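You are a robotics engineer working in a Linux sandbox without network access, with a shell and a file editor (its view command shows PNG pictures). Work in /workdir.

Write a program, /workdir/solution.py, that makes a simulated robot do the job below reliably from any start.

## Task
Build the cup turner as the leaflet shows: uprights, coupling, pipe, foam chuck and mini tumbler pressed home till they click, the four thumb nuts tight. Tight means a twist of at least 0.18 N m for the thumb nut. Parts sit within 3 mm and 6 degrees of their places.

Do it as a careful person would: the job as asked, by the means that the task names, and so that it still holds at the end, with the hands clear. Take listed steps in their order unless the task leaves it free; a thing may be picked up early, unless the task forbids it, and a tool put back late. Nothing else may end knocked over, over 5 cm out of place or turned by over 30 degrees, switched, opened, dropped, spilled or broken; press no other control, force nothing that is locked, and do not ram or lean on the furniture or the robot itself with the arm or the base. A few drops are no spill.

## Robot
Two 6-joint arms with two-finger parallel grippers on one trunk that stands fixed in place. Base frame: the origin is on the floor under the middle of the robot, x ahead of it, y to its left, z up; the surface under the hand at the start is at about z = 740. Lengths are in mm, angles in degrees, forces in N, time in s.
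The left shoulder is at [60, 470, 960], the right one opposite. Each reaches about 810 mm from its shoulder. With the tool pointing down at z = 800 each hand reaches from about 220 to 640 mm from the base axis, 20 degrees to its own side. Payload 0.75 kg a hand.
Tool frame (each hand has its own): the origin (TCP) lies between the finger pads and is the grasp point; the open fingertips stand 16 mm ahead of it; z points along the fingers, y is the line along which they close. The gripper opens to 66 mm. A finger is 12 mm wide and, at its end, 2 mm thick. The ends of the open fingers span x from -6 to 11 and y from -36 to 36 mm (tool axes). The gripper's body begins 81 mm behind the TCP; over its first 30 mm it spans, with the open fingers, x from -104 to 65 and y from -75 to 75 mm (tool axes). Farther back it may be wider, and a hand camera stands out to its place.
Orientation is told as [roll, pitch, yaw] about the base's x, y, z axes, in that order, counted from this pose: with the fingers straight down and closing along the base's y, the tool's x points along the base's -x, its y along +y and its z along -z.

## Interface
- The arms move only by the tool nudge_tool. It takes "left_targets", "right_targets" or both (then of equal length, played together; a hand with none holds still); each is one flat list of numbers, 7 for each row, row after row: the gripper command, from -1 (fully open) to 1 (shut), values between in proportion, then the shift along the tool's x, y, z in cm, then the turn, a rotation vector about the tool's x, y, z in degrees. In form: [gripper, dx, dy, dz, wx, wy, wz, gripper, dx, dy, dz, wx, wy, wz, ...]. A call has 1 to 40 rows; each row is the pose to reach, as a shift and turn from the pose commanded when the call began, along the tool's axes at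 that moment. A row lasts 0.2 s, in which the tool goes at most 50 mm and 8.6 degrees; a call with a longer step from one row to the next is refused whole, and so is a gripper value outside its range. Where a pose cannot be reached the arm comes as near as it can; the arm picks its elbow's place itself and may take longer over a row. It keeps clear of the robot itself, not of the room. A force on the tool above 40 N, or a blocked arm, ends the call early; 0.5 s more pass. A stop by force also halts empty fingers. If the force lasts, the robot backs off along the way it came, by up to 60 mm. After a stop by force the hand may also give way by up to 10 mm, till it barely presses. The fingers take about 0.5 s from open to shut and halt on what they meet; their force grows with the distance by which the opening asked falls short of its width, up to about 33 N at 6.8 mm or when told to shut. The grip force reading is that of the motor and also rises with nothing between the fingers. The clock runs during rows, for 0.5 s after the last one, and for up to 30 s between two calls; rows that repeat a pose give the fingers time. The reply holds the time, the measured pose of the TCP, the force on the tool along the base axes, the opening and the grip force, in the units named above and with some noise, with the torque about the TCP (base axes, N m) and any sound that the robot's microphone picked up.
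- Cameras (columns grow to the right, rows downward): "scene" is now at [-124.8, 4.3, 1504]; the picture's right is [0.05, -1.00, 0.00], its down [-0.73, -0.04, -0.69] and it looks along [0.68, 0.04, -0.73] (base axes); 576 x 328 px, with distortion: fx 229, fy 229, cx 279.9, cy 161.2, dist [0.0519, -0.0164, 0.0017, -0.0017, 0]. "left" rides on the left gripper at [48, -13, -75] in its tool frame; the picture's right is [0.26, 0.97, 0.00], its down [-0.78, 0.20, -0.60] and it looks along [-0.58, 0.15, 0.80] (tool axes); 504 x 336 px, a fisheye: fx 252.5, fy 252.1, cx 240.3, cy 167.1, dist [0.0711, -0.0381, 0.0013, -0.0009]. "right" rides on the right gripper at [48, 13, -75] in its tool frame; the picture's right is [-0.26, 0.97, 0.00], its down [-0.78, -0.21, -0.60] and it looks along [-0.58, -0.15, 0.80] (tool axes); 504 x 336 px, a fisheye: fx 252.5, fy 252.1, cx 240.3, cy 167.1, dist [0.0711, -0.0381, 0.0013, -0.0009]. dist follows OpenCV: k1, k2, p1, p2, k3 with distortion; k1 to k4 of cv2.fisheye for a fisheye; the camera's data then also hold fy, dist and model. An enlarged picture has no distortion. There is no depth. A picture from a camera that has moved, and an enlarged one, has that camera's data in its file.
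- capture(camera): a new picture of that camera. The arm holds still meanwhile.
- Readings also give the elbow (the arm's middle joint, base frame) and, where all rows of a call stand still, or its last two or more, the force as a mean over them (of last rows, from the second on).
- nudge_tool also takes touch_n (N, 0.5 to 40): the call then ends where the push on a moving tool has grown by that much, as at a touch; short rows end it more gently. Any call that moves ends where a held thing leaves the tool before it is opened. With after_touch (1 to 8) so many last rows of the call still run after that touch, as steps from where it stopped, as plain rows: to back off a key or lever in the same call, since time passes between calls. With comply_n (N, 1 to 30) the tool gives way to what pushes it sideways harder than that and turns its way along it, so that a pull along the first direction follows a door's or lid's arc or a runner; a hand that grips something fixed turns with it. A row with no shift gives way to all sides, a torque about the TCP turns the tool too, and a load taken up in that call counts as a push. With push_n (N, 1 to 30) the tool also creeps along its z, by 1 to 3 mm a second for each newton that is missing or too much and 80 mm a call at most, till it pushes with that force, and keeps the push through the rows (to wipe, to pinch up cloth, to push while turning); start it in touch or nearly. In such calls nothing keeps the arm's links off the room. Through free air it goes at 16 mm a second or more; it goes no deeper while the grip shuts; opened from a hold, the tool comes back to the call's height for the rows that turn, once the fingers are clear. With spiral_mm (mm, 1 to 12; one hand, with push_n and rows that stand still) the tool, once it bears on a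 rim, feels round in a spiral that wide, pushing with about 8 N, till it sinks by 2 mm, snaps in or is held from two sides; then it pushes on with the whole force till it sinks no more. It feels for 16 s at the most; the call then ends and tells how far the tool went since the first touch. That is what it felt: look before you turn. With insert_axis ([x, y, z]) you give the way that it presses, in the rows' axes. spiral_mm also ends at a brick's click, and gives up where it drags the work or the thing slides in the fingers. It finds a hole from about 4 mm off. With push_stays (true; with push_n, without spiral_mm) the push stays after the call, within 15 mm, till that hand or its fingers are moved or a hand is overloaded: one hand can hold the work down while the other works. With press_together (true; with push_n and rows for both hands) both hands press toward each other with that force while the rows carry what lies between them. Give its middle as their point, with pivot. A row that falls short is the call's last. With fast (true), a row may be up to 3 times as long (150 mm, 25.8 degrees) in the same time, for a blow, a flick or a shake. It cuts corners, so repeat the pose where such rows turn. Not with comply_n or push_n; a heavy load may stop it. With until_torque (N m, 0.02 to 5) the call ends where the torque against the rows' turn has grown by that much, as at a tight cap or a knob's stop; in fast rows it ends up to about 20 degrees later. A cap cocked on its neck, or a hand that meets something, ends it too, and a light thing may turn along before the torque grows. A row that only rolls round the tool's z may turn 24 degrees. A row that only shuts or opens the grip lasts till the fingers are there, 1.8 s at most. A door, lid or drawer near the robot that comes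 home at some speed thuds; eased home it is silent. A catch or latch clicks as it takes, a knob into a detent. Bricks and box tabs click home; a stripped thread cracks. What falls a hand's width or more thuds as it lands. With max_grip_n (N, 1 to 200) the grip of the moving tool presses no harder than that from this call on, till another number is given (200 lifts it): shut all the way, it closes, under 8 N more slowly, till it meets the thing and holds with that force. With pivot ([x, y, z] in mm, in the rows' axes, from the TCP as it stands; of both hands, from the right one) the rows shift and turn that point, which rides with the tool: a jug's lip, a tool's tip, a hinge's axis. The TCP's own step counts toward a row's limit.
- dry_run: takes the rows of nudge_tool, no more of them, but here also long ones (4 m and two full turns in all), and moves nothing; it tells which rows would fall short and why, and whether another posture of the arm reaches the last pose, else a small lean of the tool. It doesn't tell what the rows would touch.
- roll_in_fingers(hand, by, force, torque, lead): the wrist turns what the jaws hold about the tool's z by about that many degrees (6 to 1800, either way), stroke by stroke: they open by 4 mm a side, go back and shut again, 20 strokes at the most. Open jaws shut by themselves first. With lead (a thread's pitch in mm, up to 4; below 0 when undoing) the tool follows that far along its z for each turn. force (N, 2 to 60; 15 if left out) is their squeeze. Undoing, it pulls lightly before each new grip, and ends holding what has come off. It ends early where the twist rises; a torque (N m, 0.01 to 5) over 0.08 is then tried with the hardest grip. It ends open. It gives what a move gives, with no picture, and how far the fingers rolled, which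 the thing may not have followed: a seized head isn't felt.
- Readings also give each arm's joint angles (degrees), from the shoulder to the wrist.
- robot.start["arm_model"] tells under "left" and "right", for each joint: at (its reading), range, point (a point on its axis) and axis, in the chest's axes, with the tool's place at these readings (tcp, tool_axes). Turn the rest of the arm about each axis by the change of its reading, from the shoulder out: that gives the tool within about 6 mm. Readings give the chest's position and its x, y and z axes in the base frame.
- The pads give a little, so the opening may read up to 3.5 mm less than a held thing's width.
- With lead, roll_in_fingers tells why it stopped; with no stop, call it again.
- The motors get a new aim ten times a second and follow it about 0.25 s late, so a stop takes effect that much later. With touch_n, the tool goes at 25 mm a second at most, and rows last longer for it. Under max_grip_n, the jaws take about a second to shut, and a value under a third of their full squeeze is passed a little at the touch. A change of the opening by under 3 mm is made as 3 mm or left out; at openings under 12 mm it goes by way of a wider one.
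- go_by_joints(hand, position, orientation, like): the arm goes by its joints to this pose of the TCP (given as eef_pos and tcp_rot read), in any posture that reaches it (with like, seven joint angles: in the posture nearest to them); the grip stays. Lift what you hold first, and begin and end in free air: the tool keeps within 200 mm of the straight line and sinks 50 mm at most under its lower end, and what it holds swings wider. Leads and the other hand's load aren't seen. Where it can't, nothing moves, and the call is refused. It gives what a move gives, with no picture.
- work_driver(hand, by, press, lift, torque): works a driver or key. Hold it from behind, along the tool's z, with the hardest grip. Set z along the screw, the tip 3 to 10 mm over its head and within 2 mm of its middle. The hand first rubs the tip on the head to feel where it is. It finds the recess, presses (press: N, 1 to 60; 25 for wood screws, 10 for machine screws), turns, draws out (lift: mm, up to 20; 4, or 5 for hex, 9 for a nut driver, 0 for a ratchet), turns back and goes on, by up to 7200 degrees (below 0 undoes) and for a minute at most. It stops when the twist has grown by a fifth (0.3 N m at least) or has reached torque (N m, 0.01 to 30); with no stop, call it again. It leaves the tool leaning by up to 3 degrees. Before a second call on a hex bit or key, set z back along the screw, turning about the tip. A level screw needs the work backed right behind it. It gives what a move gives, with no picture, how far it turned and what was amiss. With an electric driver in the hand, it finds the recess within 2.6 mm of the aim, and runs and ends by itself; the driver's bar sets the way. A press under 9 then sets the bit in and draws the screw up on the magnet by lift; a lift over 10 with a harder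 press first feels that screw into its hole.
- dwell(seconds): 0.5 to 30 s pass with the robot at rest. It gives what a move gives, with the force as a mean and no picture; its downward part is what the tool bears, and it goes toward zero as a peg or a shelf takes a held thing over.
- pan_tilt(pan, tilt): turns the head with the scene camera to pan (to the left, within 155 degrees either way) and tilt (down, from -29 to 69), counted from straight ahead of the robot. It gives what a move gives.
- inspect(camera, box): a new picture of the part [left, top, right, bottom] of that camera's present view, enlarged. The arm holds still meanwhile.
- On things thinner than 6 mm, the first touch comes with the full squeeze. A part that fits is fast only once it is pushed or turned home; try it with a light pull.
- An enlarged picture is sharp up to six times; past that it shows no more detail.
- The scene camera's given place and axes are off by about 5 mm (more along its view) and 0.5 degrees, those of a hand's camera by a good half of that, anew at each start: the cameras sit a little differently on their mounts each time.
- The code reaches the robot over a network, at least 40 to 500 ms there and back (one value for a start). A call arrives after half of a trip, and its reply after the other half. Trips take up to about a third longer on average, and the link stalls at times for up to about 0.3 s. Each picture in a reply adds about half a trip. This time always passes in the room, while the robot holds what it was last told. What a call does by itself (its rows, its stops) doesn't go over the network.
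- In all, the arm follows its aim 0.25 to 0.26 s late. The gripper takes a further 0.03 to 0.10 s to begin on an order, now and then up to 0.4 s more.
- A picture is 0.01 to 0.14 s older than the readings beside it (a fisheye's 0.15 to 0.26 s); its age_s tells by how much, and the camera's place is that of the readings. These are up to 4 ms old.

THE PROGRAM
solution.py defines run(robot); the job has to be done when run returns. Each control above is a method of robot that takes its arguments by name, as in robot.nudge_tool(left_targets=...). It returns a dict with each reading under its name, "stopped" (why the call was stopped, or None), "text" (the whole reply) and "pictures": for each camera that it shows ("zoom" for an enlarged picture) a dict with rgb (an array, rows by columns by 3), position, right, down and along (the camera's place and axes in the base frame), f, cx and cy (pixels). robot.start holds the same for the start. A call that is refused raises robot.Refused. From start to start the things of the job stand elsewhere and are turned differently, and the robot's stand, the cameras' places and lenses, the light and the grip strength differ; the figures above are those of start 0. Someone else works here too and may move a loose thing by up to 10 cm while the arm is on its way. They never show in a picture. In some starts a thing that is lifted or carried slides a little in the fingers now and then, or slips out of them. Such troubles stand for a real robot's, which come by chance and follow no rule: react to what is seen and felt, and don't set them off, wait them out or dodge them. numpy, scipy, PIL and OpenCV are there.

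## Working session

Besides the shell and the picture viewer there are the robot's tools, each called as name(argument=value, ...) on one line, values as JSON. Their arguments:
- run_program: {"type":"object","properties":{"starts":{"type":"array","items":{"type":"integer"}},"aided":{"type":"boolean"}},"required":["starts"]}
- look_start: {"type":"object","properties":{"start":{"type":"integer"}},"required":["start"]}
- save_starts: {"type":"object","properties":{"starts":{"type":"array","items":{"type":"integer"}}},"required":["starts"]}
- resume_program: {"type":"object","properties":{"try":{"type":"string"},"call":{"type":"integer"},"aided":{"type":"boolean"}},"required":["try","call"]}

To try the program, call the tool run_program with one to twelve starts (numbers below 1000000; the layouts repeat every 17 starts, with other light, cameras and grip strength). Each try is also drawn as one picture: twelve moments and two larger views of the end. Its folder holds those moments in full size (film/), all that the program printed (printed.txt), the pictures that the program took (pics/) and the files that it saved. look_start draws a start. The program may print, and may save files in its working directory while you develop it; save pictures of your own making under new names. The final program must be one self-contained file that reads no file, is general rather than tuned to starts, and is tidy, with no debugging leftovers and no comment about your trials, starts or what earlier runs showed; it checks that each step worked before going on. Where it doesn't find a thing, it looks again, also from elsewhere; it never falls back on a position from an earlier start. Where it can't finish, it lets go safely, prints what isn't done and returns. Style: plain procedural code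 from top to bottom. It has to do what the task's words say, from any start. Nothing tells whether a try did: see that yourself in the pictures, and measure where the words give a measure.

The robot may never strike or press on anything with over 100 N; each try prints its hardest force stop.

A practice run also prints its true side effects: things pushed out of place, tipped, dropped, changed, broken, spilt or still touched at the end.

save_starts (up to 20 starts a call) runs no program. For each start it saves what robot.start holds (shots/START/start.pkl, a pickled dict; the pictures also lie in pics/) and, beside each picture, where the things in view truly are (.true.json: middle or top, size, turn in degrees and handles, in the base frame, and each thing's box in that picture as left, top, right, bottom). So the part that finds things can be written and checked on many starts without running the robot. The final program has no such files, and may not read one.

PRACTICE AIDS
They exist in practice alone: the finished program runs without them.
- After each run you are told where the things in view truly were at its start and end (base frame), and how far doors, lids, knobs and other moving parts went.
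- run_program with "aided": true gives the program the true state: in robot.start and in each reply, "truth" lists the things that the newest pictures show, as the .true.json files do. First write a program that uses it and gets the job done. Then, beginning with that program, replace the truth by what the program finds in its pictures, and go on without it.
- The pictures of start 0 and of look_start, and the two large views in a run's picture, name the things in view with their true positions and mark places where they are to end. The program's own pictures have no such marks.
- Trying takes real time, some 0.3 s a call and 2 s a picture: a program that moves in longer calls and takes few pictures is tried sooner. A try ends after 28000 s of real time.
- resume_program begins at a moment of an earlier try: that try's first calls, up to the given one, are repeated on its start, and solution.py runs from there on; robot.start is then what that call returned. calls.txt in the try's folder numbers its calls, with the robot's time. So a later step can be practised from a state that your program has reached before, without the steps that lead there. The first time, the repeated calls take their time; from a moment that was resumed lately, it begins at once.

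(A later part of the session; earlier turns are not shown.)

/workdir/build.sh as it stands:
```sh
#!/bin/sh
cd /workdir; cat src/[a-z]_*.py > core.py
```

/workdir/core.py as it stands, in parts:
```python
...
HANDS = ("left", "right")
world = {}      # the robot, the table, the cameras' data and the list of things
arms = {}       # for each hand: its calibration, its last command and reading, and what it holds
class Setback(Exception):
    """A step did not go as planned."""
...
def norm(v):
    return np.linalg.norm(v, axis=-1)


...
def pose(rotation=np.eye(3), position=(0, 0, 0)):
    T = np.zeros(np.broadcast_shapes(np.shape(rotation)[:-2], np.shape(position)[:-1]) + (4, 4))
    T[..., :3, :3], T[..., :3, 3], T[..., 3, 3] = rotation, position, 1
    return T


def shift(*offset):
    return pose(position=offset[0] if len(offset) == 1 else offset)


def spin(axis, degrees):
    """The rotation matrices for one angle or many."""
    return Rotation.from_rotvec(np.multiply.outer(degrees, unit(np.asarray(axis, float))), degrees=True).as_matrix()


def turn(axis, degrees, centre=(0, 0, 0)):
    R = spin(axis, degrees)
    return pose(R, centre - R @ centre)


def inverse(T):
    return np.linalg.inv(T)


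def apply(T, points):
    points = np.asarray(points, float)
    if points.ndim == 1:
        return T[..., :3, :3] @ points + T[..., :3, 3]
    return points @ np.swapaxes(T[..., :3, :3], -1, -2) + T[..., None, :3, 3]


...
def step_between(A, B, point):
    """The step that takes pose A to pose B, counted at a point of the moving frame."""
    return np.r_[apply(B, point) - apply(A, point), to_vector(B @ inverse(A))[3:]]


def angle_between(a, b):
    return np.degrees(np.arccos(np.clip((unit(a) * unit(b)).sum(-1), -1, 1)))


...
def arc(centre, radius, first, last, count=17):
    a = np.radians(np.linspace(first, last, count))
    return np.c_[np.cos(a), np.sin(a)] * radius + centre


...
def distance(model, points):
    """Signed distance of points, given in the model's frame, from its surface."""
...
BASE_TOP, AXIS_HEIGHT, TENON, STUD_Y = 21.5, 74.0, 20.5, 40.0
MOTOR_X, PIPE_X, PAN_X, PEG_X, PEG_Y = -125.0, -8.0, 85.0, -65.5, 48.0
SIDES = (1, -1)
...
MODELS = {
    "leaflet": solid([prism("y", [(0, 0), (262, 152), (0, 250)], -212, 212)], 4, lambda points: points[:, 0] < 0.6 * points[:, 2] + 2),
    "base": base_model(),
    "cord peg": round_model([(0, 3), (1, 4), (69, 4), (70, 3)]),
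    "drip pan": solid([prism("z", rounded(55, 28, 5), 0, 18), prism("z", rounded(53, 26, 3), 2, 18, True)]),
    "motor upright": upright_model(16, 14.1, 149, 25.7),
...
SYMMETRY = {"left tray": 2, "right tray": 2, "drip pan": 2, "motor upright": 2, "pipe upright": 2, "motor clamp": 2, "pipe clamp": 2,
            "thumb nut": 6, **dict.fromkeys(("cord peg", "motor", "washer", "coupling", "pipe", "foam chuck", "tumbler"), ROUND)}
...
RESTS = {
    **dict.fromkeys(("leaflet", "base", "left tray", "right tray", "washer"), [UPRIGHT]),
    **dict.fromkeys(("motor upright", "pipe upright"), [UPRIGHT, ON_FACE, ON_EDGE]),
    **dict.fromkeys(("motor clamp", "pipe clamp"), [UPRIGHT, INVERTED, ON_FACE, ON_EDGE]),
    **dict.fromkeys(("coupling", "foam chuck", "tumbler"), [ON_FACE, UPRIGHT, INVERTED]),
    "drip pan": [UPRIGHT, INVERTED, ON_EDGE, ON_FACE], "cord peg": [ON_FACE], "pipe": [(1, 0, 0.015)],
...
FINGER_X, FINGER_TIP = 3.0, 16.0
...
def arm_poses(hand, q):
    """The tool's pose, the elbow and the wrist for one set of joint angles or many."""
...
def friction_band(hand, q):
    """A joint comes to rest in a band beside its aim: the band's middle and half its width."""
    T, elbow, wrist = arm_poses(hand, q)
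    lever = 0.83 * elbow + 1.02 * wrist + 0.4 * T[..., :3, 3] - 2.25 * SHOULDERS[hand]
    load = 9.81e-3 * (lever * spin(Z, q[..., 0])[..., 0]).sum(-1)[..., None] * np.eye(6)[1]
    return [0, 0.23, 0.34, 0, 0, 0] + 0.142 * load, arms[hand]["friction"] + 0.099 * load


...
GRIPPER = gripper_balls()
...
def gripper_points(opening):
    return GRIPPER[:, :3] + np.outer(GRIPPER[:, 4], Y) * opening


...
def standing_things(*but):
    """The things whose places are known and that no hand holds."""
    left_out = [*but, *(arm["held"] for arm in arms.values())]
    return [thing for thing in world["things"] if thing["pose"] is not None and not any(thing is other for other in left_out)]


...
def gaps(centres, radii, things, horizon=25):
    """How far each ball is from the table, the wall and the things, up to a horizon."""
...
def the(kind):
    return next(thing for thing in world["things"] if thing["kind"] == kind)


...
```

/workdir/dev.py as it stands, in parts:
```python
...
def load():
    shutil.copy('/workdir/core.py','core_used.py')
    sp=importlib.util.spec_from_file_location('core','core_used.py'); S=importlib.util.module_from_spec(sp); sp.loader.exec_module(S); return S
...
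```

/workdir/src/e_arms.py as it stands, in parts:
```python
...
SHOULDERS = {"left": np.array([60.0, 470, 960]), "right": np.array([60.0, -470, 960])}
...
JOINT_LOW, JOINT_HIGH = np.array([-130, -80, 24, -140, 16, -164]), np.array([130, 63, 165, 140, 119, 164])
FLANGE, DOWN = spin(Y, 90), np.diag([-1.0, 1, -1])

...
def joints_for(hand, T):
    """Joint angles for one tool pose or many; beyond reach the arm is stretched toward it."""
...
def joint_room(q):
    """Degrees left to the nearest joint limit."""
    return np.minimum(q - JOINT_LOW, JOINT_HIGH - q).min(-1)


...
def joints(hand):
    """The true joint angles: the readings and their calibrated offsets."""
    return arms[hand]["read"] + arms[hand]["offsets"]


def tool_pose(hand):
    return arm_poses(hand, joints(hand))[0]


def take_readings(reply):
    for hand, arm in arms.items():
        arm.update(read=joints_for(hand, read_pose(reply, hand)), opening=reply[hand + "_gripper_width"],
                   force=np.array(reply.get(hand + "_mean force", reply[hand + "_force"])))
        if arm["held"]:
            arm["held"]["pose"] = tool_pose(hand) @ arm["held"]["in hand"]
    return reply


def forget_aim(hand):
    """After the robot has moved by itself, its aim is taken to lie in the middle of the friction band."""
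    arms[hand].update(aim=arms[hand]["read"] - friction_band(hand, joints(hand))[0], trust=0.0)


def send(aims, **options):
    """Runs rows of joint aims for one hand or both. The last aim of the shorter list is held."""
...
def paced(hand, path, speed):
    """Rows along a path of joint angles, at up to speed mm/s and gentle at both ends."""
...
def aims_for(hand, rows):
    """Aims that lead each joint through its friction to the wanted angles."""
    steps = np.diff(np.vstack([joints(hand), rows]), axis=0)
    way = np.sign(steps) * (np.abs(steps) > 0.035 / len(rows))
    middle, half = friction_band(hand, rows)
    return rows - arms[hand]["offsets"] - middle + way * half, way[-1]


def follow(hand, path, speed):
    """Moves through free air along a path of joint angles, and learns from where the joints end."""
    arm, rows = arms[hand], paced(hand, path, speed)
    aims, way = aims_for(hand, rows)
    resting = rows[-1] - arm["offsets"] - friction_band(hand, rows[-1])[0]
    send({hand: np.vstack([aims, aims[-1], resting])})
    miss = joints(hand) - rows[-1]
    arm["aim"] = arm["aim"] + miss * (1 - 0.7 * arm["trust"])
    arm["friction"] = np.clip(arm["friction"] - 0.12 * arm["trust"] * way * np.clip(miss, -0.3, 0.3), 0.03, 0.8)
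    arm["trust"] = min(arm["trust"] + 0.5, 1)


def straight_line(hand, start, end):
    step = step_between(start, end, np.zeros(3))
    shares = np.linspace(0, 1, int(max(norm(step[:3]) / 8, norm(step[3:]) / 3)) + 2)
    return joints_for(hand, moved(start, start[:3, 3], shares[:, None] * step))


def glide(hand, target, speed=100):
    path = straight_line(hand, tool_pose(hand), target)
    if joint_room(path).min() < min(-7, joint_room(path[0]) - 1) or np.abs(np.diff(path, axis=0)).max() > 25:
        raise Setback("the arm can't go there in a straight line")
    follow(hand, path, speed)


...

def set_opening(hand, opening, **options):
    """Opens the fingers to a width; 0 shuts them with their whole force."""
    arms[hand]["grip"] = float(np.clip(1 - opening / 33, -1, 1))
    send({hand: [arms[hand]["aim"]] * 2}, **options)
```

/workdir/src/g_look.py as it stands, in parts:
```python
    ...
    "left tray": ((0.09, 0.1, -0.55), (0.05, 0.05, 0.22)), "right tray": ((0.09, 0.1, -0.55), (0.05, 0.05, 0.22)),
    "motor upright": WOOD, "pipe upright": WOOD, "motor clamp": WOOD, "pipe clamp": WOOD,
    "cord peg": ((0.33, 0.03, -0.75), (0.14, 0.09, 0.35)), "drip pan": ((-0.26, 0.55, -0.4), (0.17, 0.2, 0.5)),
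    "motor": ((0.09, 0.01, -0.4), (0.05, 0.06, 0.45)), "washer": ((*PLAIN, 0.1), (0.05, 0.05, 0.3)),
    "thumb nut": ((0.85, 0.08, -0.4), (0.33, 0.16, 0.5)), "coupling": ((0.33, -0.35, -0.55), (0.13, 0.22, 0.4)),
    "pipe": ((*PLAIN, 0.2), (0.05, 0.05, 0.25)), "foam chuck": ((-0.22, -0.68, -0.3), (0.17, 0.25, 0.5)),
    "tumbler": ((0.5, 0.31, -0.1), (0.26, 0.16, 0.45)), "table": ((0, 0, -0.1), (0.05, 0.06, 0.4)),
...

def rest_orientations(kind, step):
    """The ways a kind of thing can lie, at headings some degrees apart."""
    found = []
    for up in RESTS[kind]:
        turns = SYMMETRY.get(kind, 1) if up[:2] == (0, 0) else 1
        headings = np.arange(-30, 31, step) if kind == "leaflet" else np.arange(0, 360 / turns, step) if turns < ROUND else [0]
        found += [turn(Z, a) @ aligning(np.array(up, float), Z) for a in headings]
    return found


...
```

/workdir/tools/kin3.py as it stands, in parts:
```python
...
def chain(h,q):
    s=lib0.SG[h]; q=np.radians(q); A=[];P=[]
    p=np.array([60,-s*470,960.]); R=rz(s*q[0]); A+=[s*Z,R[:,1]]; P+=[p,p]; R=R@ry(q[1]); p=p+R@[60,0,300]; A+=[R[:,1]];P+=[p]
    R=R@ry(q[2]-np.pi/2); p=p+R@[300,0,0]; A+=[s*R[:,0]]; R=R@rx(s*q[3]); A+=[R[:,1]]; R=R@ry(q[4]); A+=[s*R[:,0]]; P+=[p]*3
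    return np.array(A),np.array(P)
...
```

```bash
cd /workdir/runs/014_start0; cat log.txt | cut -c1-210
```

```text
[64 151s]   #1 base left sc 0.04 su 1 n516 [ 1.5 -1.7 -1.6 -0.2  0.   0.3]
[69 156s]   #2 search base scene sc 0.20 su 0 [ 339.5 -737.3  752.7] up [-0.0, 0.0, 1.0] 1.3s
[70 156s]   #3 search base scene sc 0.86 su 0 [402.   99.  752.6] up [-0.0, -0.0, 1.0] 1.8s
[72 167s]   #4 base left sc 0.83 su 0 n485 [ 0.9 -0.9 -0.6  0.1 -0.1  0.1]
[73 171s]     miss [-0.8  0.3 -0.5  0.2  0.1  0.1] [-0.07, 0.06, 0.0, 0.05, 0.16, -0.18]
[74 172s]     miss [ 0.5 -1.9  2.9 -0.5 -0.2  0.1] [-0.05, -0.32, -0.08, -0.17, -0.1, -0.01]
[75 174s]     miss [-1.4  1.  -0.6  0.2  0.2 -0.1] [-0.05, -0.02, 0.18, 0.0, 0.14, 0.06]
[76 176s]     miss [ 1.1 -1.6  0.7 -0.3 -0.3  0.1] [-0.02, -0.04, -0.1, -0.02, -0.31, -0.08]
[77 177s]     miss [-0.8  0.4 -0.6  0.1  0.3  0.2] [0.0, 0.09, -0.02, -0.12, 0.21, -0.11]
[78 179s]     miss [ 1.  -1.2  2.8 -0.3 -0.3 -0.3] [-0.03, -0.33, -0.04, 0.07, -0.08, 0.28]
[79 181s]     miss [-1.5  1.3  0.3  0.1  0.2 -0. ] [0.01, -0.18, 0.3, -0.12, 0.15, 0.1]
[80 182s]     miss [ 0.   0.  -0.5  0.   0.1 -0.1] [0.01, 0.09, -0.06, -0.03, 0.04, 0.14]
[80 182s] above tcp [364.7 128.5 783.1] dq [0.01, 1.46, 0.3, -0.02, 0.03, 0.1] F [ 0.5 -0.7 -0.2] M [0.06, -0.02, 0.01] w 52.1 g 0.1
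[81 184s]     miss [ 0.3  0.3 -0.8 -0.  -0.  -0.1] [0.06, 0.09, 0.02, -0.0, -0.13, 0.13]
[81 184s] down tcp [365.  128.9 762.8] dq [0.04, 1.46, 0.36, -0.0, -0.09, 0.09] F [-1.8  2.2 -1.4] M [-0.05, -0.09, -0.04] w 52.1 g 0.4
[82 186s] shut36 tcp [365.1 128.6 762.9] dq [0.07, 1.48, 0.3, -0.13, -0.09, 0.2] F [ 0.  -0.6 -0.8] M [0.17, 0.07, 0.03] w 36.0 g 0.0
[83 187s] shut33 tcp [365.1 128.7 763. ] dq [0.08, 1.45, 0.33, -0.13, -0.09, 0.21] F [-0.8  0.8 -0.1] M [-0.09, -0.04, 0.04] w 34.6 g 5.4
[84 189s] shut30 tcp [365.1 128.8 763. ] dq [0.09, 1.44, 0.35, -0.13, -0.1, 0.22] F [-0.2 -0.7  0.1] M [0.21, -0.09, -0.03] w 34.3 g 19.4
[85 190s] shut27 tcp [365.1 128.8 763.1] dq [0.09, 1.43, 0.35, -0.13, -0.09, 0.22] F [-1.1  0.7 -0.2] M [-0.16, 0.03, -0.02] w 34.3 g 32.3
[86 192s] shut0 tcp [365.2 128.8 763.2] dq [0.11, 1.47, 0.23, -0.19, 0.07, 0.29] F [-1.   1.2 -0.4] M [-0.14, 0.03, -0.01] w 34.3 g 33.0
[87 192s]   #5 base left sc 0.76 su 0 n355 [ 0.   0.1 -0.5  0.4 -0.1 -0.2]
[87 192s] base [403.   98.3 738.6] -115.74103802720586
[88 195s]     miss [ 2.8  0.5 -0.3 -0.1  0.   0.5] [0.35, 0.21, -0.35, -0.1, 0.09, -0.05]
[88 195s] drag1 tcp [343.7 126.6 763. ] dq [0.25, 1.51, 0.09, -0.07, 0.06, -0.03] F [ 1.9 -1.6  0. ] M [0.29, 0.2, 0.09] w 34.3 g 33.0
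[89 197s]     miss [ 1.8  0.6 -0.2  0.2 -0.3  0.6] [0.1, 0.1, -0.15, 0.45, 0.05, -0.84]
[89 197s] drag2 tcp [318.4 124.  763.1] dq [0.07, 1.4, 0.23, 0.32, 0.03, -0.59] F [ 2.5 -1.7  1.5] M [0.41, 0.2, 0.21] w 34.3 g 32.4
[90 199s]     miss [ 0.7  0.3 -0.2 -0.  -0.   0.4] [0.08, 0.03, -0.02, 0.06, -0.05, -0.32]
[90 199s] drag3 tcp [292.9 120.9 763.2] dq [0.06, 1.33, 0.33, 0.04, -0.03, -0.23] F [ 0.7 -0.1  0.3] M [0.08, 0.17, 0.12] w 34.3 g 32.6
[91 199s]   #6 base left sc 0.73 su 0 n359 [-0.   0.1 -0.6  0.5 -0.2 -0.2]
[91 199s] base [330.9  90.7 738.5] -115.43074628008802
[92 203s]     miss [-1.2  0.3  0.1  0.1  0.1 -1.8] [-0.12, -0.07, 0.1, -0.01, 0.12, 1.67]
[92 203s] turn-100 tcp [284.2 109.7 763.5] dq [-0.08, 1.27, 0.41, -0.01, 0.08, 1.17] F [-1.6  3.3  0.2] M [-0.15, -0.19, -0.28] w 34.3 g 33.2
[93 203s]   #7 base left sc 0.74 su 0 n363 [-0.2 -0.2 -0.6  0.5 -0.  -1. ]
[93 203s] base [327.9  88.8 738.6] -102.75778222459839
[94 207s]     miss [ 0.  -1.  -0.3  0.1 -0.1 -1.9] [-0.12, 0.16, -0.25, 0.17, 0.11, 1.61]
[94 207s] turn-85 tcp [281.9  96.2 763.1] dq [-0.09, 1.46, 0.16, 0.12, 0.08, 1.13] F [-0.5 -2.   0.8] M [0.39, -0.31, -0.27] w 34.3 g 32.7
[95 207s]   #8 base left sc 0.74 su 0 n367 [-0.3 -0.4 -0.8  0.6 -0.  -1.4]
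[95 207s] base [329.5  87.2 738.2] -88.20598895927937
[96 210s]     miss [-0.6 -0.7 -0.   0.   0.  -0.5] [-0.12, 0.07, -0.13, 0.02, 0.09, 0.39]
[96 210s] turn-70 tcp [281.1  83.8 763.3] dq [-0.08, 1.42, 0.25, 0.01, 0.06, 0.28] F [ 0.3 -2.2 -0.7] M [0.05, -0.03, -0.29] w 34.3 g 32.6
[97 210s]   #9 base left sc 0.79 su 0 n398 [ 0.5 -0.6  0.2  0.2  0.2 -1.5]
[97 210s] base [329.9  88.3 739.4] -71.97464282235757
[98 214s]     miss [ 0.8  0.1 -0.1 -0.2  0.2  2.6] [0.23, 0.02, -0.01, -0.41, -0.08, -2.08]
[98 214s] turn-90 tcp [283.5 101.5 763.3] dq [0.16, 1.35, 0.33, -0.29, -0.06, -1.46] F [ 3.  -2.4 -0.1] M [0.26, 0.26, 0.32] w 34.3 g 33.6
[99 214s]   #10 base left sc 0.73 su 0 n347 [ 0.4  0.3  0.7  0.4 -0.1 -0.1]
[99 214s] base [331.6  92.6 739.6] -87.53460683213261
[100 218s]     miss [-0.8  0.5 -2.3  0.2  0.1  0. ] [-0.07, 0.26, 0.1, 0.05, -0.19, -0.14]
[100 218s] lift tcp [281.9 101.9 776. ] dq [-0.05, 1.51, 0.41, 0.03, -0.13, -0.09] F [ 0.9 -2.3 -3.3] M [0.15, 0.27, 0.0] w 34.3 g 32.6
[101 218s]   #11 base left sc 0.73 su 0 n348 [ 0.4  0.3  0.6  0.3 -0.1 -0.1]
[101 218s] base [329.6  91.  752.5] -90.06259621555934
[102 221s]     miss [-1.1  1.3 -0.3  0.2  0.1  0.2] [-0.04, -0.06, 0.2, 0.02, 0.14, -0.23]
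[102 221s] lower tcp [281.6 102.7 763.1] dq [-0.03, 1.29, 0.48, 0.01, 0.1, -0.16] F [-0.6  0.9 -3.6] M [-0.19, 0.09, -0.02] w 34.3 g 32.7
[104 225s]     miss [ 0.5 -1.1  2.1 -0.4 -0.2  0.1] [-0.02, -0.28, 0.01, -0.03, -0.15, -0.07]
[105 227s] empty shut tcp [282.8 101.3 815.6] dq [0.13, 1.14, 0.26, -0.29, 0.17, 0.28] F [-0.9  1.5 -0.2] M [0.06, 0.03, 0.0] w 0.0 g 26.0
[106 227s]   #12 base left sc 0.77 su 11 n381 [ -0.6   1.1 -13.2  -0.2   0.2   0.2]
[108 232s]     miss [-2.4  0.9 -0.4  0.3  0.3  0.1] [-0.16, -0.01, 0.15, -0.05, 0.34, -0.24]
[109 234s]     miss [ 0.3 -0.3 -0.1 -0.2 -0.1 -0.2] [0.03, -0.03, 0.09, -0.08, -0.27, 0.24]
[109 234s] touch0 tcp [329.2 156.6 780. ] dq [0.02, 1.26, 0.4, -0.05, -0.19, 0.17] F [ 0.6 -1.5 -2.1] M [0.02, 0.0, 0.0] w 0.0 g 25.1
[110 235s] press3 tcp [329.7 155.9 779.9] dq [0.03, 0.85, 0.43, -0.16, -0.15, 0.06] F [ 1.4 -1.9  0.3] M [0.11, 0.07, 0.01] w 0.0 g 25.1
[111 237s] press6 tcp [330.4 155.1 779.6] dq [-0.01, 0.46, 0.44, -0.06, -0.12, 0.06] F [ 0.9 -1.2  0.5] M [-0.07, -0.02, 0.02] w 0.0 g 26.0
[112 238s] press9 tcp [330.6 155.4 778.3] dq [0.02, 0.22, 0.45, -0.09, 0.11, 0.04] F [-0.5  1.   1.8] M [0.08, 0.1, 0.02] w 0.0 g 24.8
[113 240s] press12 tcp [330.9 155.  777.7] dq [0.0, -0.09, 0.42, -0.12, 0.3, 0.16] F [-2.   1.8  6.8] M [0.17, 0.12, 0.04] w 0.0 g 25.3
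[114 242s] press15 tcp [331.  155.  777.6] dq [0.01, -0.47, 0.38, -0.17, 0.73, 0.15] F [-4.3  4.2 14.7] M [0.22, 0.19, 0.05] w 0.0 g 25.1
[115 243s] press18 tcp [331.  154.9 777.6] dq [0.0, -0.86, 0.33, -0.23, 1.16, 0.22] F [-7.1  6.9 21.2] M [0.31, 0.24, 0.02] w 0.0 g 25.1
[116 245s] press21 tcp [331.2 154.9 777.6] dq [-0.05, -1.3, 0.39, -0.06, 1.41, 0.07] F [-9.3 10.7 28.9] M [0.38, 0.28, -0.01] w 0.0 g 25.6
[117 246s] side10 tcp [330.7 155.3 777.5] dq [-0.86, -0.88, -0.42, -0.35, 0.72, -0.46] F [-5.  -0.3 22.8] M [0.23, 0.21, 0.05] w 0.0 g 25.7
[118 248s] side20 tcp [331.1 157.5 777.7] dq [-1.45, -0.7, -0.83, -0.69, -0.33, -0.38] F [ -1.  -10.7  16.4] M [0.04, 0.18, 0.04] w 0.0 g 25.3
[119 250s] side30 tcp [332.4 169.  777.7] dq [-1.23, -0.74, -0.83, -0.64, -0.21, -0.48] F [  0.9 -11.2  14.9] M [-0.01, 0.12, 0.08] w 0.0 g 25.9
[120 251s] side45 tcp [333.  184.3 777.8] dq [-1.16, -0.78, -0.83, -0.76, -0.18, -0.2] F [  1.  -11.6  14.9] M [0.0, 0.12, 0.08] w 0.0 g 25.4
[121 253s] side60 tcp [333.3 199.7 777.7] dq [-1.15, -0.93, -0.6, -0.73, -0.47, -0.23] F [  0.6 -11.4  16.3] M [-0.04, 0.15, 0.08] w 0.0 g 25.6
[122 255s]   >> nudge_tool stopped in row 3 (left hand): the force on the tool passed its limit at 40 N (the readings are from after the stop); the commanded pose is now the measured one ['stops so far: 1, the 
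[122 255s] the move was stopped: stopped in row 3 (left hand): the force on the tool passed its limit at 40 N (the readings are from after the stop); the commanded pose is now the measured one
[123 256s]   >> nudge_tool None ['stops so far: 1, the hardest at 40 N']
[123 256s] up tcp [323.7 160.6 808.9] dq [-0.03, 2.35, 1.19, 0.15, -0.35, -0.01] F [-0.5  0.9 -3. ] M [-0.06, -0.11, -0.08] w 0.0 g 0.0
[124 258s]   >> nudge_tool None ['stops so far: 1, the hardest at 40 N']
[125 262s]   >> nudge_tool None ['stops so far: 1, the hardest at 40 N']
[126 262s]   #13 base scene sc 0.84 su 0 n679 [-0.1  5.4  0.1 -0.   0.  -0. ]
[126 262s] base [328.8  97.5 739.3] -89.89251392706407
[126 262s] SAVED moved real 127 cpu 11
```

```bash
cd /workdir
cat > tools/stiff.py <<'E'
import sys,pickle,numpy as np; sys.path.insert(0,'/workdir'); import core as S
np.set_printoptions(suppress=True,precision=2,linewidth=200)
def jac(h,q):
    T=S.arm_poses(h,q+np.r_[np.zeros((1,6)),np.eye(6)*.01])[0]
    return np.array([S.step_between(T[0],t,np.zeros(3)) for t in T[1:]]).T/.01   # mm/deg, deg/deg
h='left'; S.arms[h]=dict(friction=np.array([0.14, 0.24, 0.42, 0.15, 0.2, 0.2]))
for e in pickle.load(open(sys.argv[1],'rb')):
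    if not e['tag'].startswith(('press','side','turn','drag','lift')): continue
    r=e['r']; F=np.array(r.get(h+'_mean force',r[h+'_force'])); M=np.array(r[h+'_wrist_torque']); J=jac(h,e['read'])
    tau=J[:3].T@F*np.degrees(1)/1000+J[3:].T@M
    mid,half=S.friction_band(h,e['read']); d=e['read']-e['aim']-mid
    print(e['tag'].ljust(9),'tau',tau,'d',d,'k',np.where(abs(d)>.5,tau/d,0))
print(e['r']['text'])
E
python3 tools/stiff.py runs/014_start0/rec.pkl
```

```text
drag1     tau [ 0.3  -0.13 -0.63  0.06 -0.12 -0.06] d [ 0.25  0.14 -0.25 -0.07  0.06 -0.03] k [0. 0. 0. 0. 0. 0.]
drag2     tau [ 0.65 -0.76 -1.02  0.1  -0.07 -0.17] d [ 0.07  0.06 -0.11  0.32  0.03 -0.59] k [0.   0.   0.   0.   0.   0.29]
drag3     tau [ 0.34 -0.06 -0.09 -0.08  0.08 -0.11] d [ 0.06  0.02 -0.01  0.04 -0.03 -0.23] k [0. 0. 0. 0. 0. 0.]
turn-100  tau [-0.13  0.42  1.25  0.26  0.5   0.26] d [-0.08 -0.05  0.07 -0.01  0.08  1.17] k [0.   0.   0.   0.   0.   0.23]
turn-85   tau [-0.9  -0.45 -0.6   0.35 -0.12  0.29] d [-0.09  0.11 -0.18  0.12  0.08  1.13] k [0.   0.   0.   0.   0.   0.26]
turn-70   tau [-0.65 -0.07 -0.66  0.14 -0.42  0.29] d [-0.08  0.04 -0.09  0.01  0.06  0.28] k [0. 0. 0. 0. 0. 0.]
turn-90   tau [ 0.91 -0.31 -1.09 -0.06 -0.32 -0.29] d [ 0.16  0.01 -0.01 -0.29 -0.06 -1.46] k [0.  0.  0.  0.  0.  0.2]
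lift      tau [-0.17  1.23 -0.01 -0.18 -0.25  0.02] d [-0.05  0.18  0.07  0.03 -0.13 -0.09] k [0. 0. 0. 0. 0. 0.]
press3    tau [-0.06 -0.4  -0.88  0.02 -0.33  0.  ] d [ 0.03 -0.44  0.09 -0.16 -0.15  0.06] k [0. 0. 0. 0. 0. 0.]
press6    tau [-0.04 -0.53 -0.79 -0.02 -0.37 -0.03] d [-0.01 -0.82  0.1  -0.06 -0.12  0.06] k [0.   0.65 0.   0.   0.   0.  ]
press9    tau [ 0.15 -0.42  0.19  0.01  0.34 -0.01] d [ 0.02 -1.06  0.11 -0.09  0.11  0.04] k [0.  0.4 0.  0.  0.  0. ]
press12   tau [-0.1  -2.15 -0.16 -0.03  0.71 -0.02] d [ 0.   -1.38  0.08 -0.12  0.3   0.16] k [0.   1.56 0.   0.   0.   0.  ]
press15   tau [-0.19 -4.75 -0.43 -0.06  1.4  -0.03] d [ 0.01 -1.75  0.04 -0.17  0.73  0.15] k [0.   2.71 0.   0.   1.92 0.  ]
press18   tau [-0.4  -6.68 -0.14 -0.07  2.24  0.01] d [ 0.   -2.15 -0.01 -0.23  1.16  0.22] k [0.   3.11 0.   0.   1.93 0.  ]
press21   tau [-0.1  -9.02  0.1   0.08  3.17  0.05] d [-0.05 -2.58  0.05 -0.06  1.41  0.07] k [0.   3.49 0.   0.   2.24 0.  ]
side10    tau [-1.6  -8.68 -3.46 -0.37  0.63 -0.03] d [-0.86 -2.16 -0.76 -0.35  0.72 -0.46] k [1.87 4.02 4.53 0.   0.87 0.  ]
side20    tau [-3.14 -8.12 -6.7  -0.78 -1.75 -0.04] d [-1.45 -1.96 -1.17 -0.69 -0.33 -0.38] k [2.17 4.14 5.71 1.14 0.   0.  ]
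side30    tau [-2.67 -7.74 -7.04 -0.66 -2.07 -0.08] d [-1.23 -1.98 -1.17 -0.64 -0.21 -0.48] k [2.17 3.91 6.02 1.03 0.   0.  ]
side45    tau [-2.77 -7.58 -7.05 -0.69 -2.1  -0.08] d [-1.16 -2.   -1.17 -0.76 -0.18 -0.2 ] k [2.4  3.79 6.04 0.9  0.   0.  ]
side60    tau [-2.84 -7.85 -7.07 -0.73 -2.05 -0.08] d [-1.15 -2.11 -0.94 -0.73 -0.47 -0.23] k [2.46 3.72 7.56 1.   0.   0.  ]
t: 256.4
left_eef_pos: [324.3, 157.1, 807.2]
left_tcp_rot: [-2.6, -4.3, 82.7]
left_force: [-0.6, 1.0, -2.9]
left_mean force: [-0.46, 0.94, -2.96]
left_wrist_torque: [-0.06, -0.11, -0.08]
left_gripper_width: 0.0
left_grip_force: 0.0
left_joint angles: [52.2, 26.3, 0.0, 104.6, -6.3, 50.4, 138.8]
left_elbow: [174.2, 322.9, 1203.1]
right_eef_pos: [218.8, -403.1, 1101.8]
right_tcp_rot: [-0.2, 0.5, -3.5]
right_force: [0.3, 0.0, -1.1]
right_mean force: [0.0, 0.34, 0.13]
right_wrist_torque: [0.01, -0.03, 0.01]
right_gripper_width: 66.0
right_grip_force: 0.1
right_joint angles: [22.9, -34.2, 0.0, 112.7, 0.0, 102.2, 26.3]
right_elbow: [-50.0, -515.9, 1241.0]
left joints allow a turn about the tool's z of: [310.0, -30.0]
chest position: [-0.0, -0.2, 960.1]
chest axes: [[1.0, 0.0, 0.0], [0.0, 1.0, 0.0], [0.0, 0.0, 1.0]]
head pan, tilt: [0.0, 49.9]
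stops so far: 1, the hardest at 40 N
```

```bash
cd /workdir
python3 - <<'E'
s=open('src/e_arms.py').read()
a=s.index('def follow'); b=s.index('def straight_line')
s=s[:a]+'''def follow(hand, path, speed, free=True):
    """Moves along a path of joint angles. In free air it learns from where the joints end."""
    arm, rows = arms[hand], paced(hand, path, speed)
    aims, way = aims_for(hand, rows)
    send({hand: np.vstack([aims, aims[-1], resting_aim(hand, rows[-1])])})
    if free:
        miss = joints(hand) - rows[-1]
        arm["aim"] = arm["aim"] + miss * (1 - 0.7 * arm["trust"])
        arm["friction"] = np.clip(arm["friction"] - 0.12 * arm["trust"] * way * np.clip(miss, -0.3, 0.3), 0.03, 0.8)
        arm["trust"] = min(arm["trust"] + 0.5, 1)


'''+s[b:]
s=s.replace('''def forget_aim(hand):
    """After the robot has moved by itself, its aim is taken to lie in the middle of the friction band."""
    arms[hand].update(aim=arms[hand]["read"] - friction_band(hand, joints(hand))[0], trust=0.0)
''','''def resting_aim(hand, q):
    """The aim at which the joints stay at q and press on nothing."""
    return q - arms[hand]["offsets"] - friction_band(hand, q)[0]


def forget_aim(hand):
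    """After the robot has moved by itself, its aim is taken to lie in the middle of the friction band."""
    arms[hand].update(aim=resting_aim(hand, joints(hand)), trust=0.0)
''')
s=s.replace('''    middle, half = friction_band(hand, rows)
    return rows - arms[hand]["offsets"] - middle + way * half, way[-1]''','''    return resting_aim(hand, rows) + way * friction_band(hand, rows)[1], way[-1]''')
a=s.index('def glide'); b=s.index('def set_opening')
s=s[:a]+'''def glide(hand, target, speed=100, free=True):
    path = straight_line(hand, tool_pose(hand), target)
    if joint_room(path).min() < min(-7, joint_room(path[0]) - 1) or np.abs(np.diff(path, axis=0)).max() > 25:
        raise Setback("the arm can't go there in a straight line")
    follow(hand, path, speed, free)


def joint_rates(hand, point):
    """The step of a point of the tool for a degree of each joint, as columns."""
    T = arm_poses(hand, joints(hand) + 0.01 * np.r_[np.zeros((1, 6)), np.eye(6)])[0]
    return np.array([step_between(T[0], turned, point) for turned in T[1:]]).T / 0.01


def settle(hand, target, point, way, across=0.5, along=1.2):
    """Brings a point of the tool to its place within tolerances across and along a way.
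    Every joint that moves adds an error of its own, so the last corrections use as few joints as will do."""
    weights = np.diag([1 / across] * 3 + [1 / 0.7] * 3)
    weights[:3, :3] -= np.outer(way, way) * (1 / across - 1 / along)
    for attempt in range(9):
        miss = step_between(tool_pose(hand), target, point)
        if norm(weights @ miss) < 1 + 0.1 * attempt:
            return
        if norm(miss[:3]) > 5 or norm(miss[3:]) > 3:
            if attempt > 1:
                raise Setback("something is in the hand's way")
            glide(hand, target, 70)
            continue
        rates, choices = weights @ joint_rates(hand, point), []
        for used in list(itertools.product((0, 1), repeat=6))[1:]:
            change = np.linalg.solve((rates * used).T @ (rates * used) + np.eye(6), (rates * used).T @ weights @ miss)
            choices.append((np.hypot(norm(weights @ miss - rates @ change), np.linalg.norm(rates * used * JOINT_SCATTER)), change))
        follow(hand, joints(hand) + np.outer([0, 1], min(choices, key=lambda choice: choice[0])[1]), 60)


def push_aim(hand, point, force):
    """The aim at which a point of the tool pushes with a force from where it is."""
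    torque = np.degrees(joint_rates(hand, point)[:3].T @ force) / 1000
    slack = friction_band(hand, joints(hand))[1] * np.clip(torque / STIFFNESS / 0.2, -1, 1)
    return resting_aim(hand, joints(hand)) + torque / STIFFNESS + slack


def relax(hand):
    send({hand: [resting_aim(hand, joints(hand))] * 2})


'''+s[b:]
s=s.replace('FLANGE, DOWN =','''STIFFNESS = np.array([2.5, 6, 8, 1.4, 2, 0.27])                  # N m for a degree
JOINT_SCATTER = np.array([0.08, 0.15, 0.12, 0.1, 0.12, 0.12])
FLANGE, DOWN =''')
s=s.replace('''force=np.array(reply.get(hand + "_mean force", reply[hand + "_force"])))''','''squeeze=reply[hand + "_grip_force"],
                   force=np.array(reply.get(hand + "_mean force", reply[hand + "_force"])))''')
open('src/e_arms.py','w').write(s)
E
cat > src/i_grips.py <<'E'


# ---------------------------------------------------------------- choosing grips

STANDOFF = 45.0
LEEWAY = 0.6 + 0.25 * GRIPPER[:, 3]


def grips_at(point, closing, width, depth, best, spread=180, firm=True, cost=0.0, pad=FINGER_X):
    """Grips that close along an axis at a point, with the fingertips some depth past it. They come from the best
    direction or up to spread degrees beside it; only firm ones will do for fitting the part."""
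    grips = []
    for angle, side in itertools.product(range(-min(spread, 165), spread + 1, 15), SIDES):
        ahead = spin(closing, angle) @ best
        R = np.c_[np.cross(side * closing, ahead), side * closing, ahead]
        grips.append(dict(tool=pose(R, point - R @ [pad, 0, FINGER_TIP - depth]), width=width, firm=firm, cost=cost + abs(angle) / 60))
    return grips


def clamp_grips(half, height, beside):
    return (grips_at((0, 0, height - 5), X, 2 * half, 3, -Z, 60)
            + grips_at((0, beside, height / 2), X, 2 * half, 4, -Z, firm=False)
            + [grip for y in (beside, 42) for grip in grips_at((0, y, height / 2), Z, height, 4, -Y, 135, False)])


def upright_grips(half):
    return (grips_at((0, 0, 52), X, 2 * half, 3, -Z, 45) + grips_at((0, 28, 35), X, 2 * half, 4, -Y, firm=False)
            + grips_at((0, STUD_Y, AXIS_HEIGHT + 16), Y, 6, 5, -Z, 90, False, 1))


def rod_grips(radius, places, depth, spread=45, **options):
    return [grip for k, z in enumerate(places) for grip in grips_at((0, 0, z), Y, 2 * radius, depth, X, spread, cost=0.3 * k, **options)]


GRIPS = {
    "base": [grip for x, s in itertools.product((PIPE_X, MOTOR_X), SIDES)
             for grip in grips_at((x, s * 47.7, BASE_TOP - 10), Y, 34.6, 2, -Z, 30, cost=abs(x) / 60)]
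            + grips_at((-150.7, 0, BASE_TOP - 10), X, 18.6, 2, -Z, 45, cost=3),
    "cord peg": grips_at((0, 0, 60), Y, 8, 8, -Z, 90) + grips_at((0, 0, 50), Y, 8, 2.5, X, 15, False, 1),
    "drip pan": grips_at((0, 0, 11), Y, 56, 2, -Z, 45) + grips_at((0, 0, 8), Y, 56, 2, Z, 45, False)
                + grips_at((42, 0, 9), Y, 56, 2, -X, 90, False),
    "motor upright": upright_grips(16),
    "pipe upright": upright_grips(10),
    "motor": grips_at((-14, 0, 11), Z, 22, 5, X, 45) + rod_grips(25, [11], 6, 180, firm=False),
    "motor clamp": clamp_grips(16, 36, 34),
    "pipe clamp": clamp_grips(10, 22, 24),
    "washer": grips_at((0, 0, 1.5), Y, 16.4, 3.5, -Z, 15) + grips_at((0, 0, 1.5), Y, 16.4, 0.3, -Z, 0, cost=2),
    "thumb nut": grips_at((0, 0, 12), Y, 28, 5, -Z, 0, pad=0) + grips_at((0, 0, 12), Y, 28, 3, -Z, firm=False),
    "coupling": rod_grips(9, [13], 5) + rod_grips(7.55, [26], 5) + rod_grips(9, [12], 3, 180, firm=False),
    "pipe": rod_grips(10.7, [122, 140, 45], 6),
    "foam chuck": rod_grips(22, [22], 7) + rod_grips(22, [20], 5, 180, firm=False),
    "tumbler": rod_grips(26, [55, 40], 7) + rod_grips(26, [62, 18], 5, 180, firm=False),
}


def symmetries(kind):
    count = SYMMETRY.get(kind, 1)
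    turns = turn(Z, np.arange(count) * 360 / count)
    return np.r_[turns, turns @ turn(X, 180, MODELS[kind]["middle"])] if kind in ("cord peg", "washer") else turns


def open_width(grip):
    return min(grip["width"] + 14, 66)


def fits_part(kind, grip):
    """Whether the open gripper can come to a grip without meeting the part itself."""
    centres = apply(grip["tool"] @ shift(np.outer([0, 10, 20, 35], -Z)), gripper_points(open_width(grip)))
    return (distance(MODELS[kind], centres) - GRIPPER[:, 3] > 0.5 * LEEWAY).all()


GRIPS = {kind: [grip for grip in grips if fits_part(kind, grip)] for kind, grips in GRIPS.items()}


def tool_costs(hand, tools, openings, way_out, things, divide=None):
    """How awkward it is for a hand to come to each tool pose and leave by a way, or the reverse; infinite where it can't.
    Where two hands meet, each keeps to its side of y = divide."""
    costs = np.zeros(len(tools)) if divide is not None else (angle_between(tools[:, :3, 2], -Z) / 40) ** 2
    room, leeway = np.full(len(tools), 20.0), np.full(len(tools), 4.0)
    checks = [(0, 0), (STANDOFF, 0), (0, 1), (10, 0), (25, 0), (0, 0.25), (0, 0.6)]
    k = np.arange(len(tools))
    for back, out in checks:
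        if len(k):
            room[k] = np.minimum(room[k], joint_room(joints_for(hand, shift(out * way_out) @ tools[k] @ shift(0, 0, -back))))
            k = k[room[k] > 0]
    for back, out in checks:
        points = GRIPPER[:, :3] + GRIPPER[:, 4:] * Y * (openings[k, None, None] - 10 * bool(out))
        centres = apply(shift(out * way_out) @ tools[k] @ shift(0, 0, -back), points)
        gap = gaps(centres, GRIPPER[:, 3], things, 20)
        if divide is not None:
            gap = np.minimum(gap, np.sign(SHOULDERS[hand][1]) * (centres[..., 1] - divide) - GRIPPER[:, 3])
        leeway[k] = np.minimum(leeway[k], (gap / LEEWAY).min(1, initial=4))
        k = k[leeway[k] > 0.9]
    costs[k] += 4 / leeway[k] - 1 + 12 / (room[k] + 3)
    return np.where(np.isin(np.arange(len(tools)), k), costs, np.inf)


def grip_costs(hand, thing, grips, place):
    """For each grip, the least cost of it with the thing at a place, and the tool's pose for that."""
    tools = place["pose"] @ symmetries(thing["kind"]) @ np.array([grip["tool"] for grip in grips])[:, None]
    openings = np.repeat([open_width(grip) - place.get("snug", 0) for grip in grips], tools.shape[1])
    flat = tools.reshape(-1, 4, 4)
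    costs = tool_costs(hand, flat, openings, place["way out"], standing_things(thing), place.get("divide"))
    costs = (costs + np.abs(joints_for(hand, flat) - joints(hand)).max(1) / 300).reshape(tools.shape[:2])
    return costs.min(1) + [grip["cost"] / 2 for grip in grips], tools[np.arange(len(grips)), costs.argmin(1)]


def free_spots(thing):
    """Level places on the table or the base with room for a thing: for both hands, for each, and some more of each sort."""
    base, size = the("base"), np.sort(MODELS[thing["kind"]]["high"] - MODELS[thing["kind"]]["low"])[-1] / 2
    grid = np.array(list(itertools.product(np.arange(world["front"] + size + 20, 700, 12), np.arange(-500, 600, 12), [world["table"]])))
    if size < 20:
        grid = np.r_[grid, apply(base["pose"], list(itertools.product(range(-100, 150, 8), (-52, 52), [BASE_TOP])))]
    things = standing_things(thing)
    ring = np.c_[arc((0, 0), size + 2, 0, 330, 12), np.full(12, 6.0)]
    grid = grid[gaps(grid[:, None] + np.r_[ring, ring / 2], 0, things, 10).min(1) > 3]
    heights = np.array([30, 60, 100, 140.0])
    room = gaps(grid[:, None] + heights[:, None] * Z, 0.5 * heights + 5, things, 20).min(1)
    reaches = np.array([norm((grid - SHOULDERS[hand])[:, :2]) for hand in HANDS]).T
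    spots = []
    for limits in ((540, 660), (430, 2000), (2000, 430), (560, 560), (680, 540)) * 3:
        crowding = np.sum([norm(grid - spot) < 30 for spot in spots], 0)
        spots.append(grid[np.argmin(np.maximum(reaches - limits, 0).max(1) - 2 * room + 1e3 * crowding + 0.02 * reaches.sum(1))])
    return spots


def stopovers(thing):
    """Places where a thing can change grips, in lots of rising effort: in the air between the hands, or set down."""
    kind, model = thing["kind"], MODELS[thing["kind"]]
    meeting = np.array([340, 0, world["table"] + 230])
    if kind in ("cord peg", "pipe"):
        yield [dict(pose=shift(meeting) @ turn(X, a) @ shift(-model["middle"]), divide=0, cost=0, **{"way out": 10 * Z}) for a in (90, -90)]
    spots = free_spots(thing)
    for rests, some in ((RESTS[kind][:1], spots[:5]), (RESTS[kind][1:], spots[:3]), (RESTS[kind][:1], spots[5:])):
        lot = []
        for spot, R in itertools.product(some, rest_orientations(kind, 30, rests)):
            low = apply(R, model["hull"] - model["middle"])[:, 2].min()
            lot.append(dict(pose=shift(spot - low * Z) @ R @ shift(-model["middle"]), cost=1, **{"way out": 25 * Z}))
        yield lot


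def plan(thing, seat):
    """The next leg of the best way to bring a thing to its seat: a hand, its grip, and the place and tool pose
    at which that hand takes the thing or, if it holds it already, to which it brings it."""
    holder = next((hand for hand in HANDS if arms[hand]["held"] is thing), None)
    grips = GRIPS[thing["kind"]] + ([dict(thing["grip"], tool=inverse(thing["in hand"]))] if holder else [])
    unfit = np.where([grip["firm"] for grip in grips], 0, np.inf)
    here = thing.get("stopover") or dict(pose=thing["pose"], **{"way out": 25 * Z})
    places, costs, tools = [], [], []
    for lot in itertools.chain([[here, seat]], stopovers(thing)):
        for place in lot:
            options = [grip_costs(hand, thing, grips, place) for hand in HANDS]
            places.append(place), costs.append([option[0] for option in options]), tools.append([option[1] for option in options])
        reach = np.array(costs)
        bring = np.full(reach.shape, np.inf)
        bring[1] = reach[1] + unfit + np.where([hand in seat["hands"] for hand in HANDS], 0, np.inf)[:, None]
        for _ in range(4):
            take = (reach + bring.min(0))[..., :len(GRIPS[thing["kind"]])]
            for k, place in enumerate(places[2:], 2):
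                onward = take[k].min(1)
                bring[k] = reach[k] + 6 + place["cost"] + (onward[::-1, None] if "divide" in place else onward.min())
        if holder and "divide" not in here:
            h = HANDS.index(holder)
            k = bring[:, h, -1].argmin()
            if np.isfinite(bring[k, h, -1]):
                return holder, grips[-1], places[k], tools[k][h][-1]
        else:
            take[0, [hand == holder for hand in HANDS]] = np.inf
            h, g = np.unravel_index(take[0].argmin(), take[0].shape)
            if np.isfinite(take[0, h, g]):
                return HANDS[h], grips[g], here, tools[0][h][g]
    raise Setback(f"no grip on the {thing['kind']} leads to its place")
E
python3 - <<'E'
s=open('src/g_look.py').read()
s=s.replace('''def rest_orientations(kind, step):
    """The ways a kind of thing can lie, at headings some degrees apart."""
    found = []
    for up in RESTS[kind]:''','''def rest_orientations(kind, step, rests):
    """The ways a kind of thing can lie, at headings some degrees apart."""
    found = []
    for up in rests:''').replace('rest_orientations(kind, step):\n        T','rest_orientations(kind, step, RESTS[kind]):\n        T')
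open('src/g_look.py','w').write(s)
E
./build.sh; python3 - <<'E'
import time; t=time.time(); import core as S; print(time.time()-t); print({k:(len(v),sum(g['firm'] for g in v)) for k,v in S.GRIPS.items()})
E
cd runs/008_start0; python3 - <<'E'
import pickle
d=pickle.load(open('data.pkl','rb')); print([(i,e['name'],e['h'][0]) for i,e in enumerate(d)])
E
cat ../../tools/m2.py
```

```text
1.205120325088501
{'base': (0, 0), 'cord peg': (32, 26), 'drip pan': (54, 14), 'motor upright': (58, 6), 'pipe upright': (70, 14), 'motor': (62, 14), 'motor clamp': (130, 18), 'pipe clamp': (142, 18), 'washer': (8, 8), 'thumb nut': (50, 2), 'coupling': (76, 28), 'pipe': (39, 39), 'foam chuck': (62, 14), 'tumbler': (124, 28)}
[(0, 'base', 'l'), (1, 'base', 'l'), (2, 'base', 'l'), (3, 'base', 'l'), (4, 'mupright', 'l'), (5, 'mupright', 'l'), (6, 'mupright', 'l'), (7, 'mupright', 'l'), (8, 'pupright', 'l'), (9, 'pupright', 'l'), (10, 'pupright', 'l'), (11, 'motor', 'l'), (12, 'motor', 'l'), (13, 'motor', 'l'), (14, 'motor', 'l'), (15, 'mclamp', 'l'), (16, 'mclamp', 'l'), (17, 'pclamp', 'l'), (18, 'pclamp', 'l'), (19, 'coupling', 'l'), (20, 'coupling', 'l'), (21, 'coupling', 'l'), (22, 'washer', 'l'), (23, 'washer', 'l'), (24, 'base', 'r'), (25, 'base', 'r'), (26, 'base', 'r'), (27, 'pan', 'r'), (28, 'pan', 'r'), (29, 'peg', 'r'), (30, 'peg', 'r'), (31, 'foam', 'r'), (32, 'foam', 'r'), (33, 'foam', 'r'), (34, 'tumbler', 'r'), (35, 'tumbler', 'r'), (36, 'tumbler', 'r'), (37, 'pipe', 'r'), (38, 'pipe', 'r'), (39, 'pipe', 'r'), (40, 'nut', 'r'), (41, 'nut', 'r'), (42, 'nut', 'r')]
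import pickle,cv2,numpy as np,sys
D=pickle.load(open(sys.argv[1],'rb')); out=sys.argv[2]; cols=int(sys.argv[3])
ims=[]
for a in sys.argv[4:]:
    n,k=a.split(':')
    d=D[int(n)] if n.isdigit() else [d for d in D if d['name']==n][0]
    im=d['pics'][int(k)]['rgb'][:,:,::-1].copy()
    cv2.putText(im,a,(3,12),0,0.4,(0,255,255),1); ims.append(im)
h=max(i.shape[0] for i in ims);w=max(i.shape[1] for i in ims)
m=np.zeros(((len(ims)+cols-1)//cols*h,cols*w,3),np.uint8)
for k,i in enumerate(ims): m[k//cols*h:k//cols*h+i.shape[0],k%cols*w:k%cols*w+i.shape[1]]=i
cv2.imwrite(out,m); print(m.shape)
```

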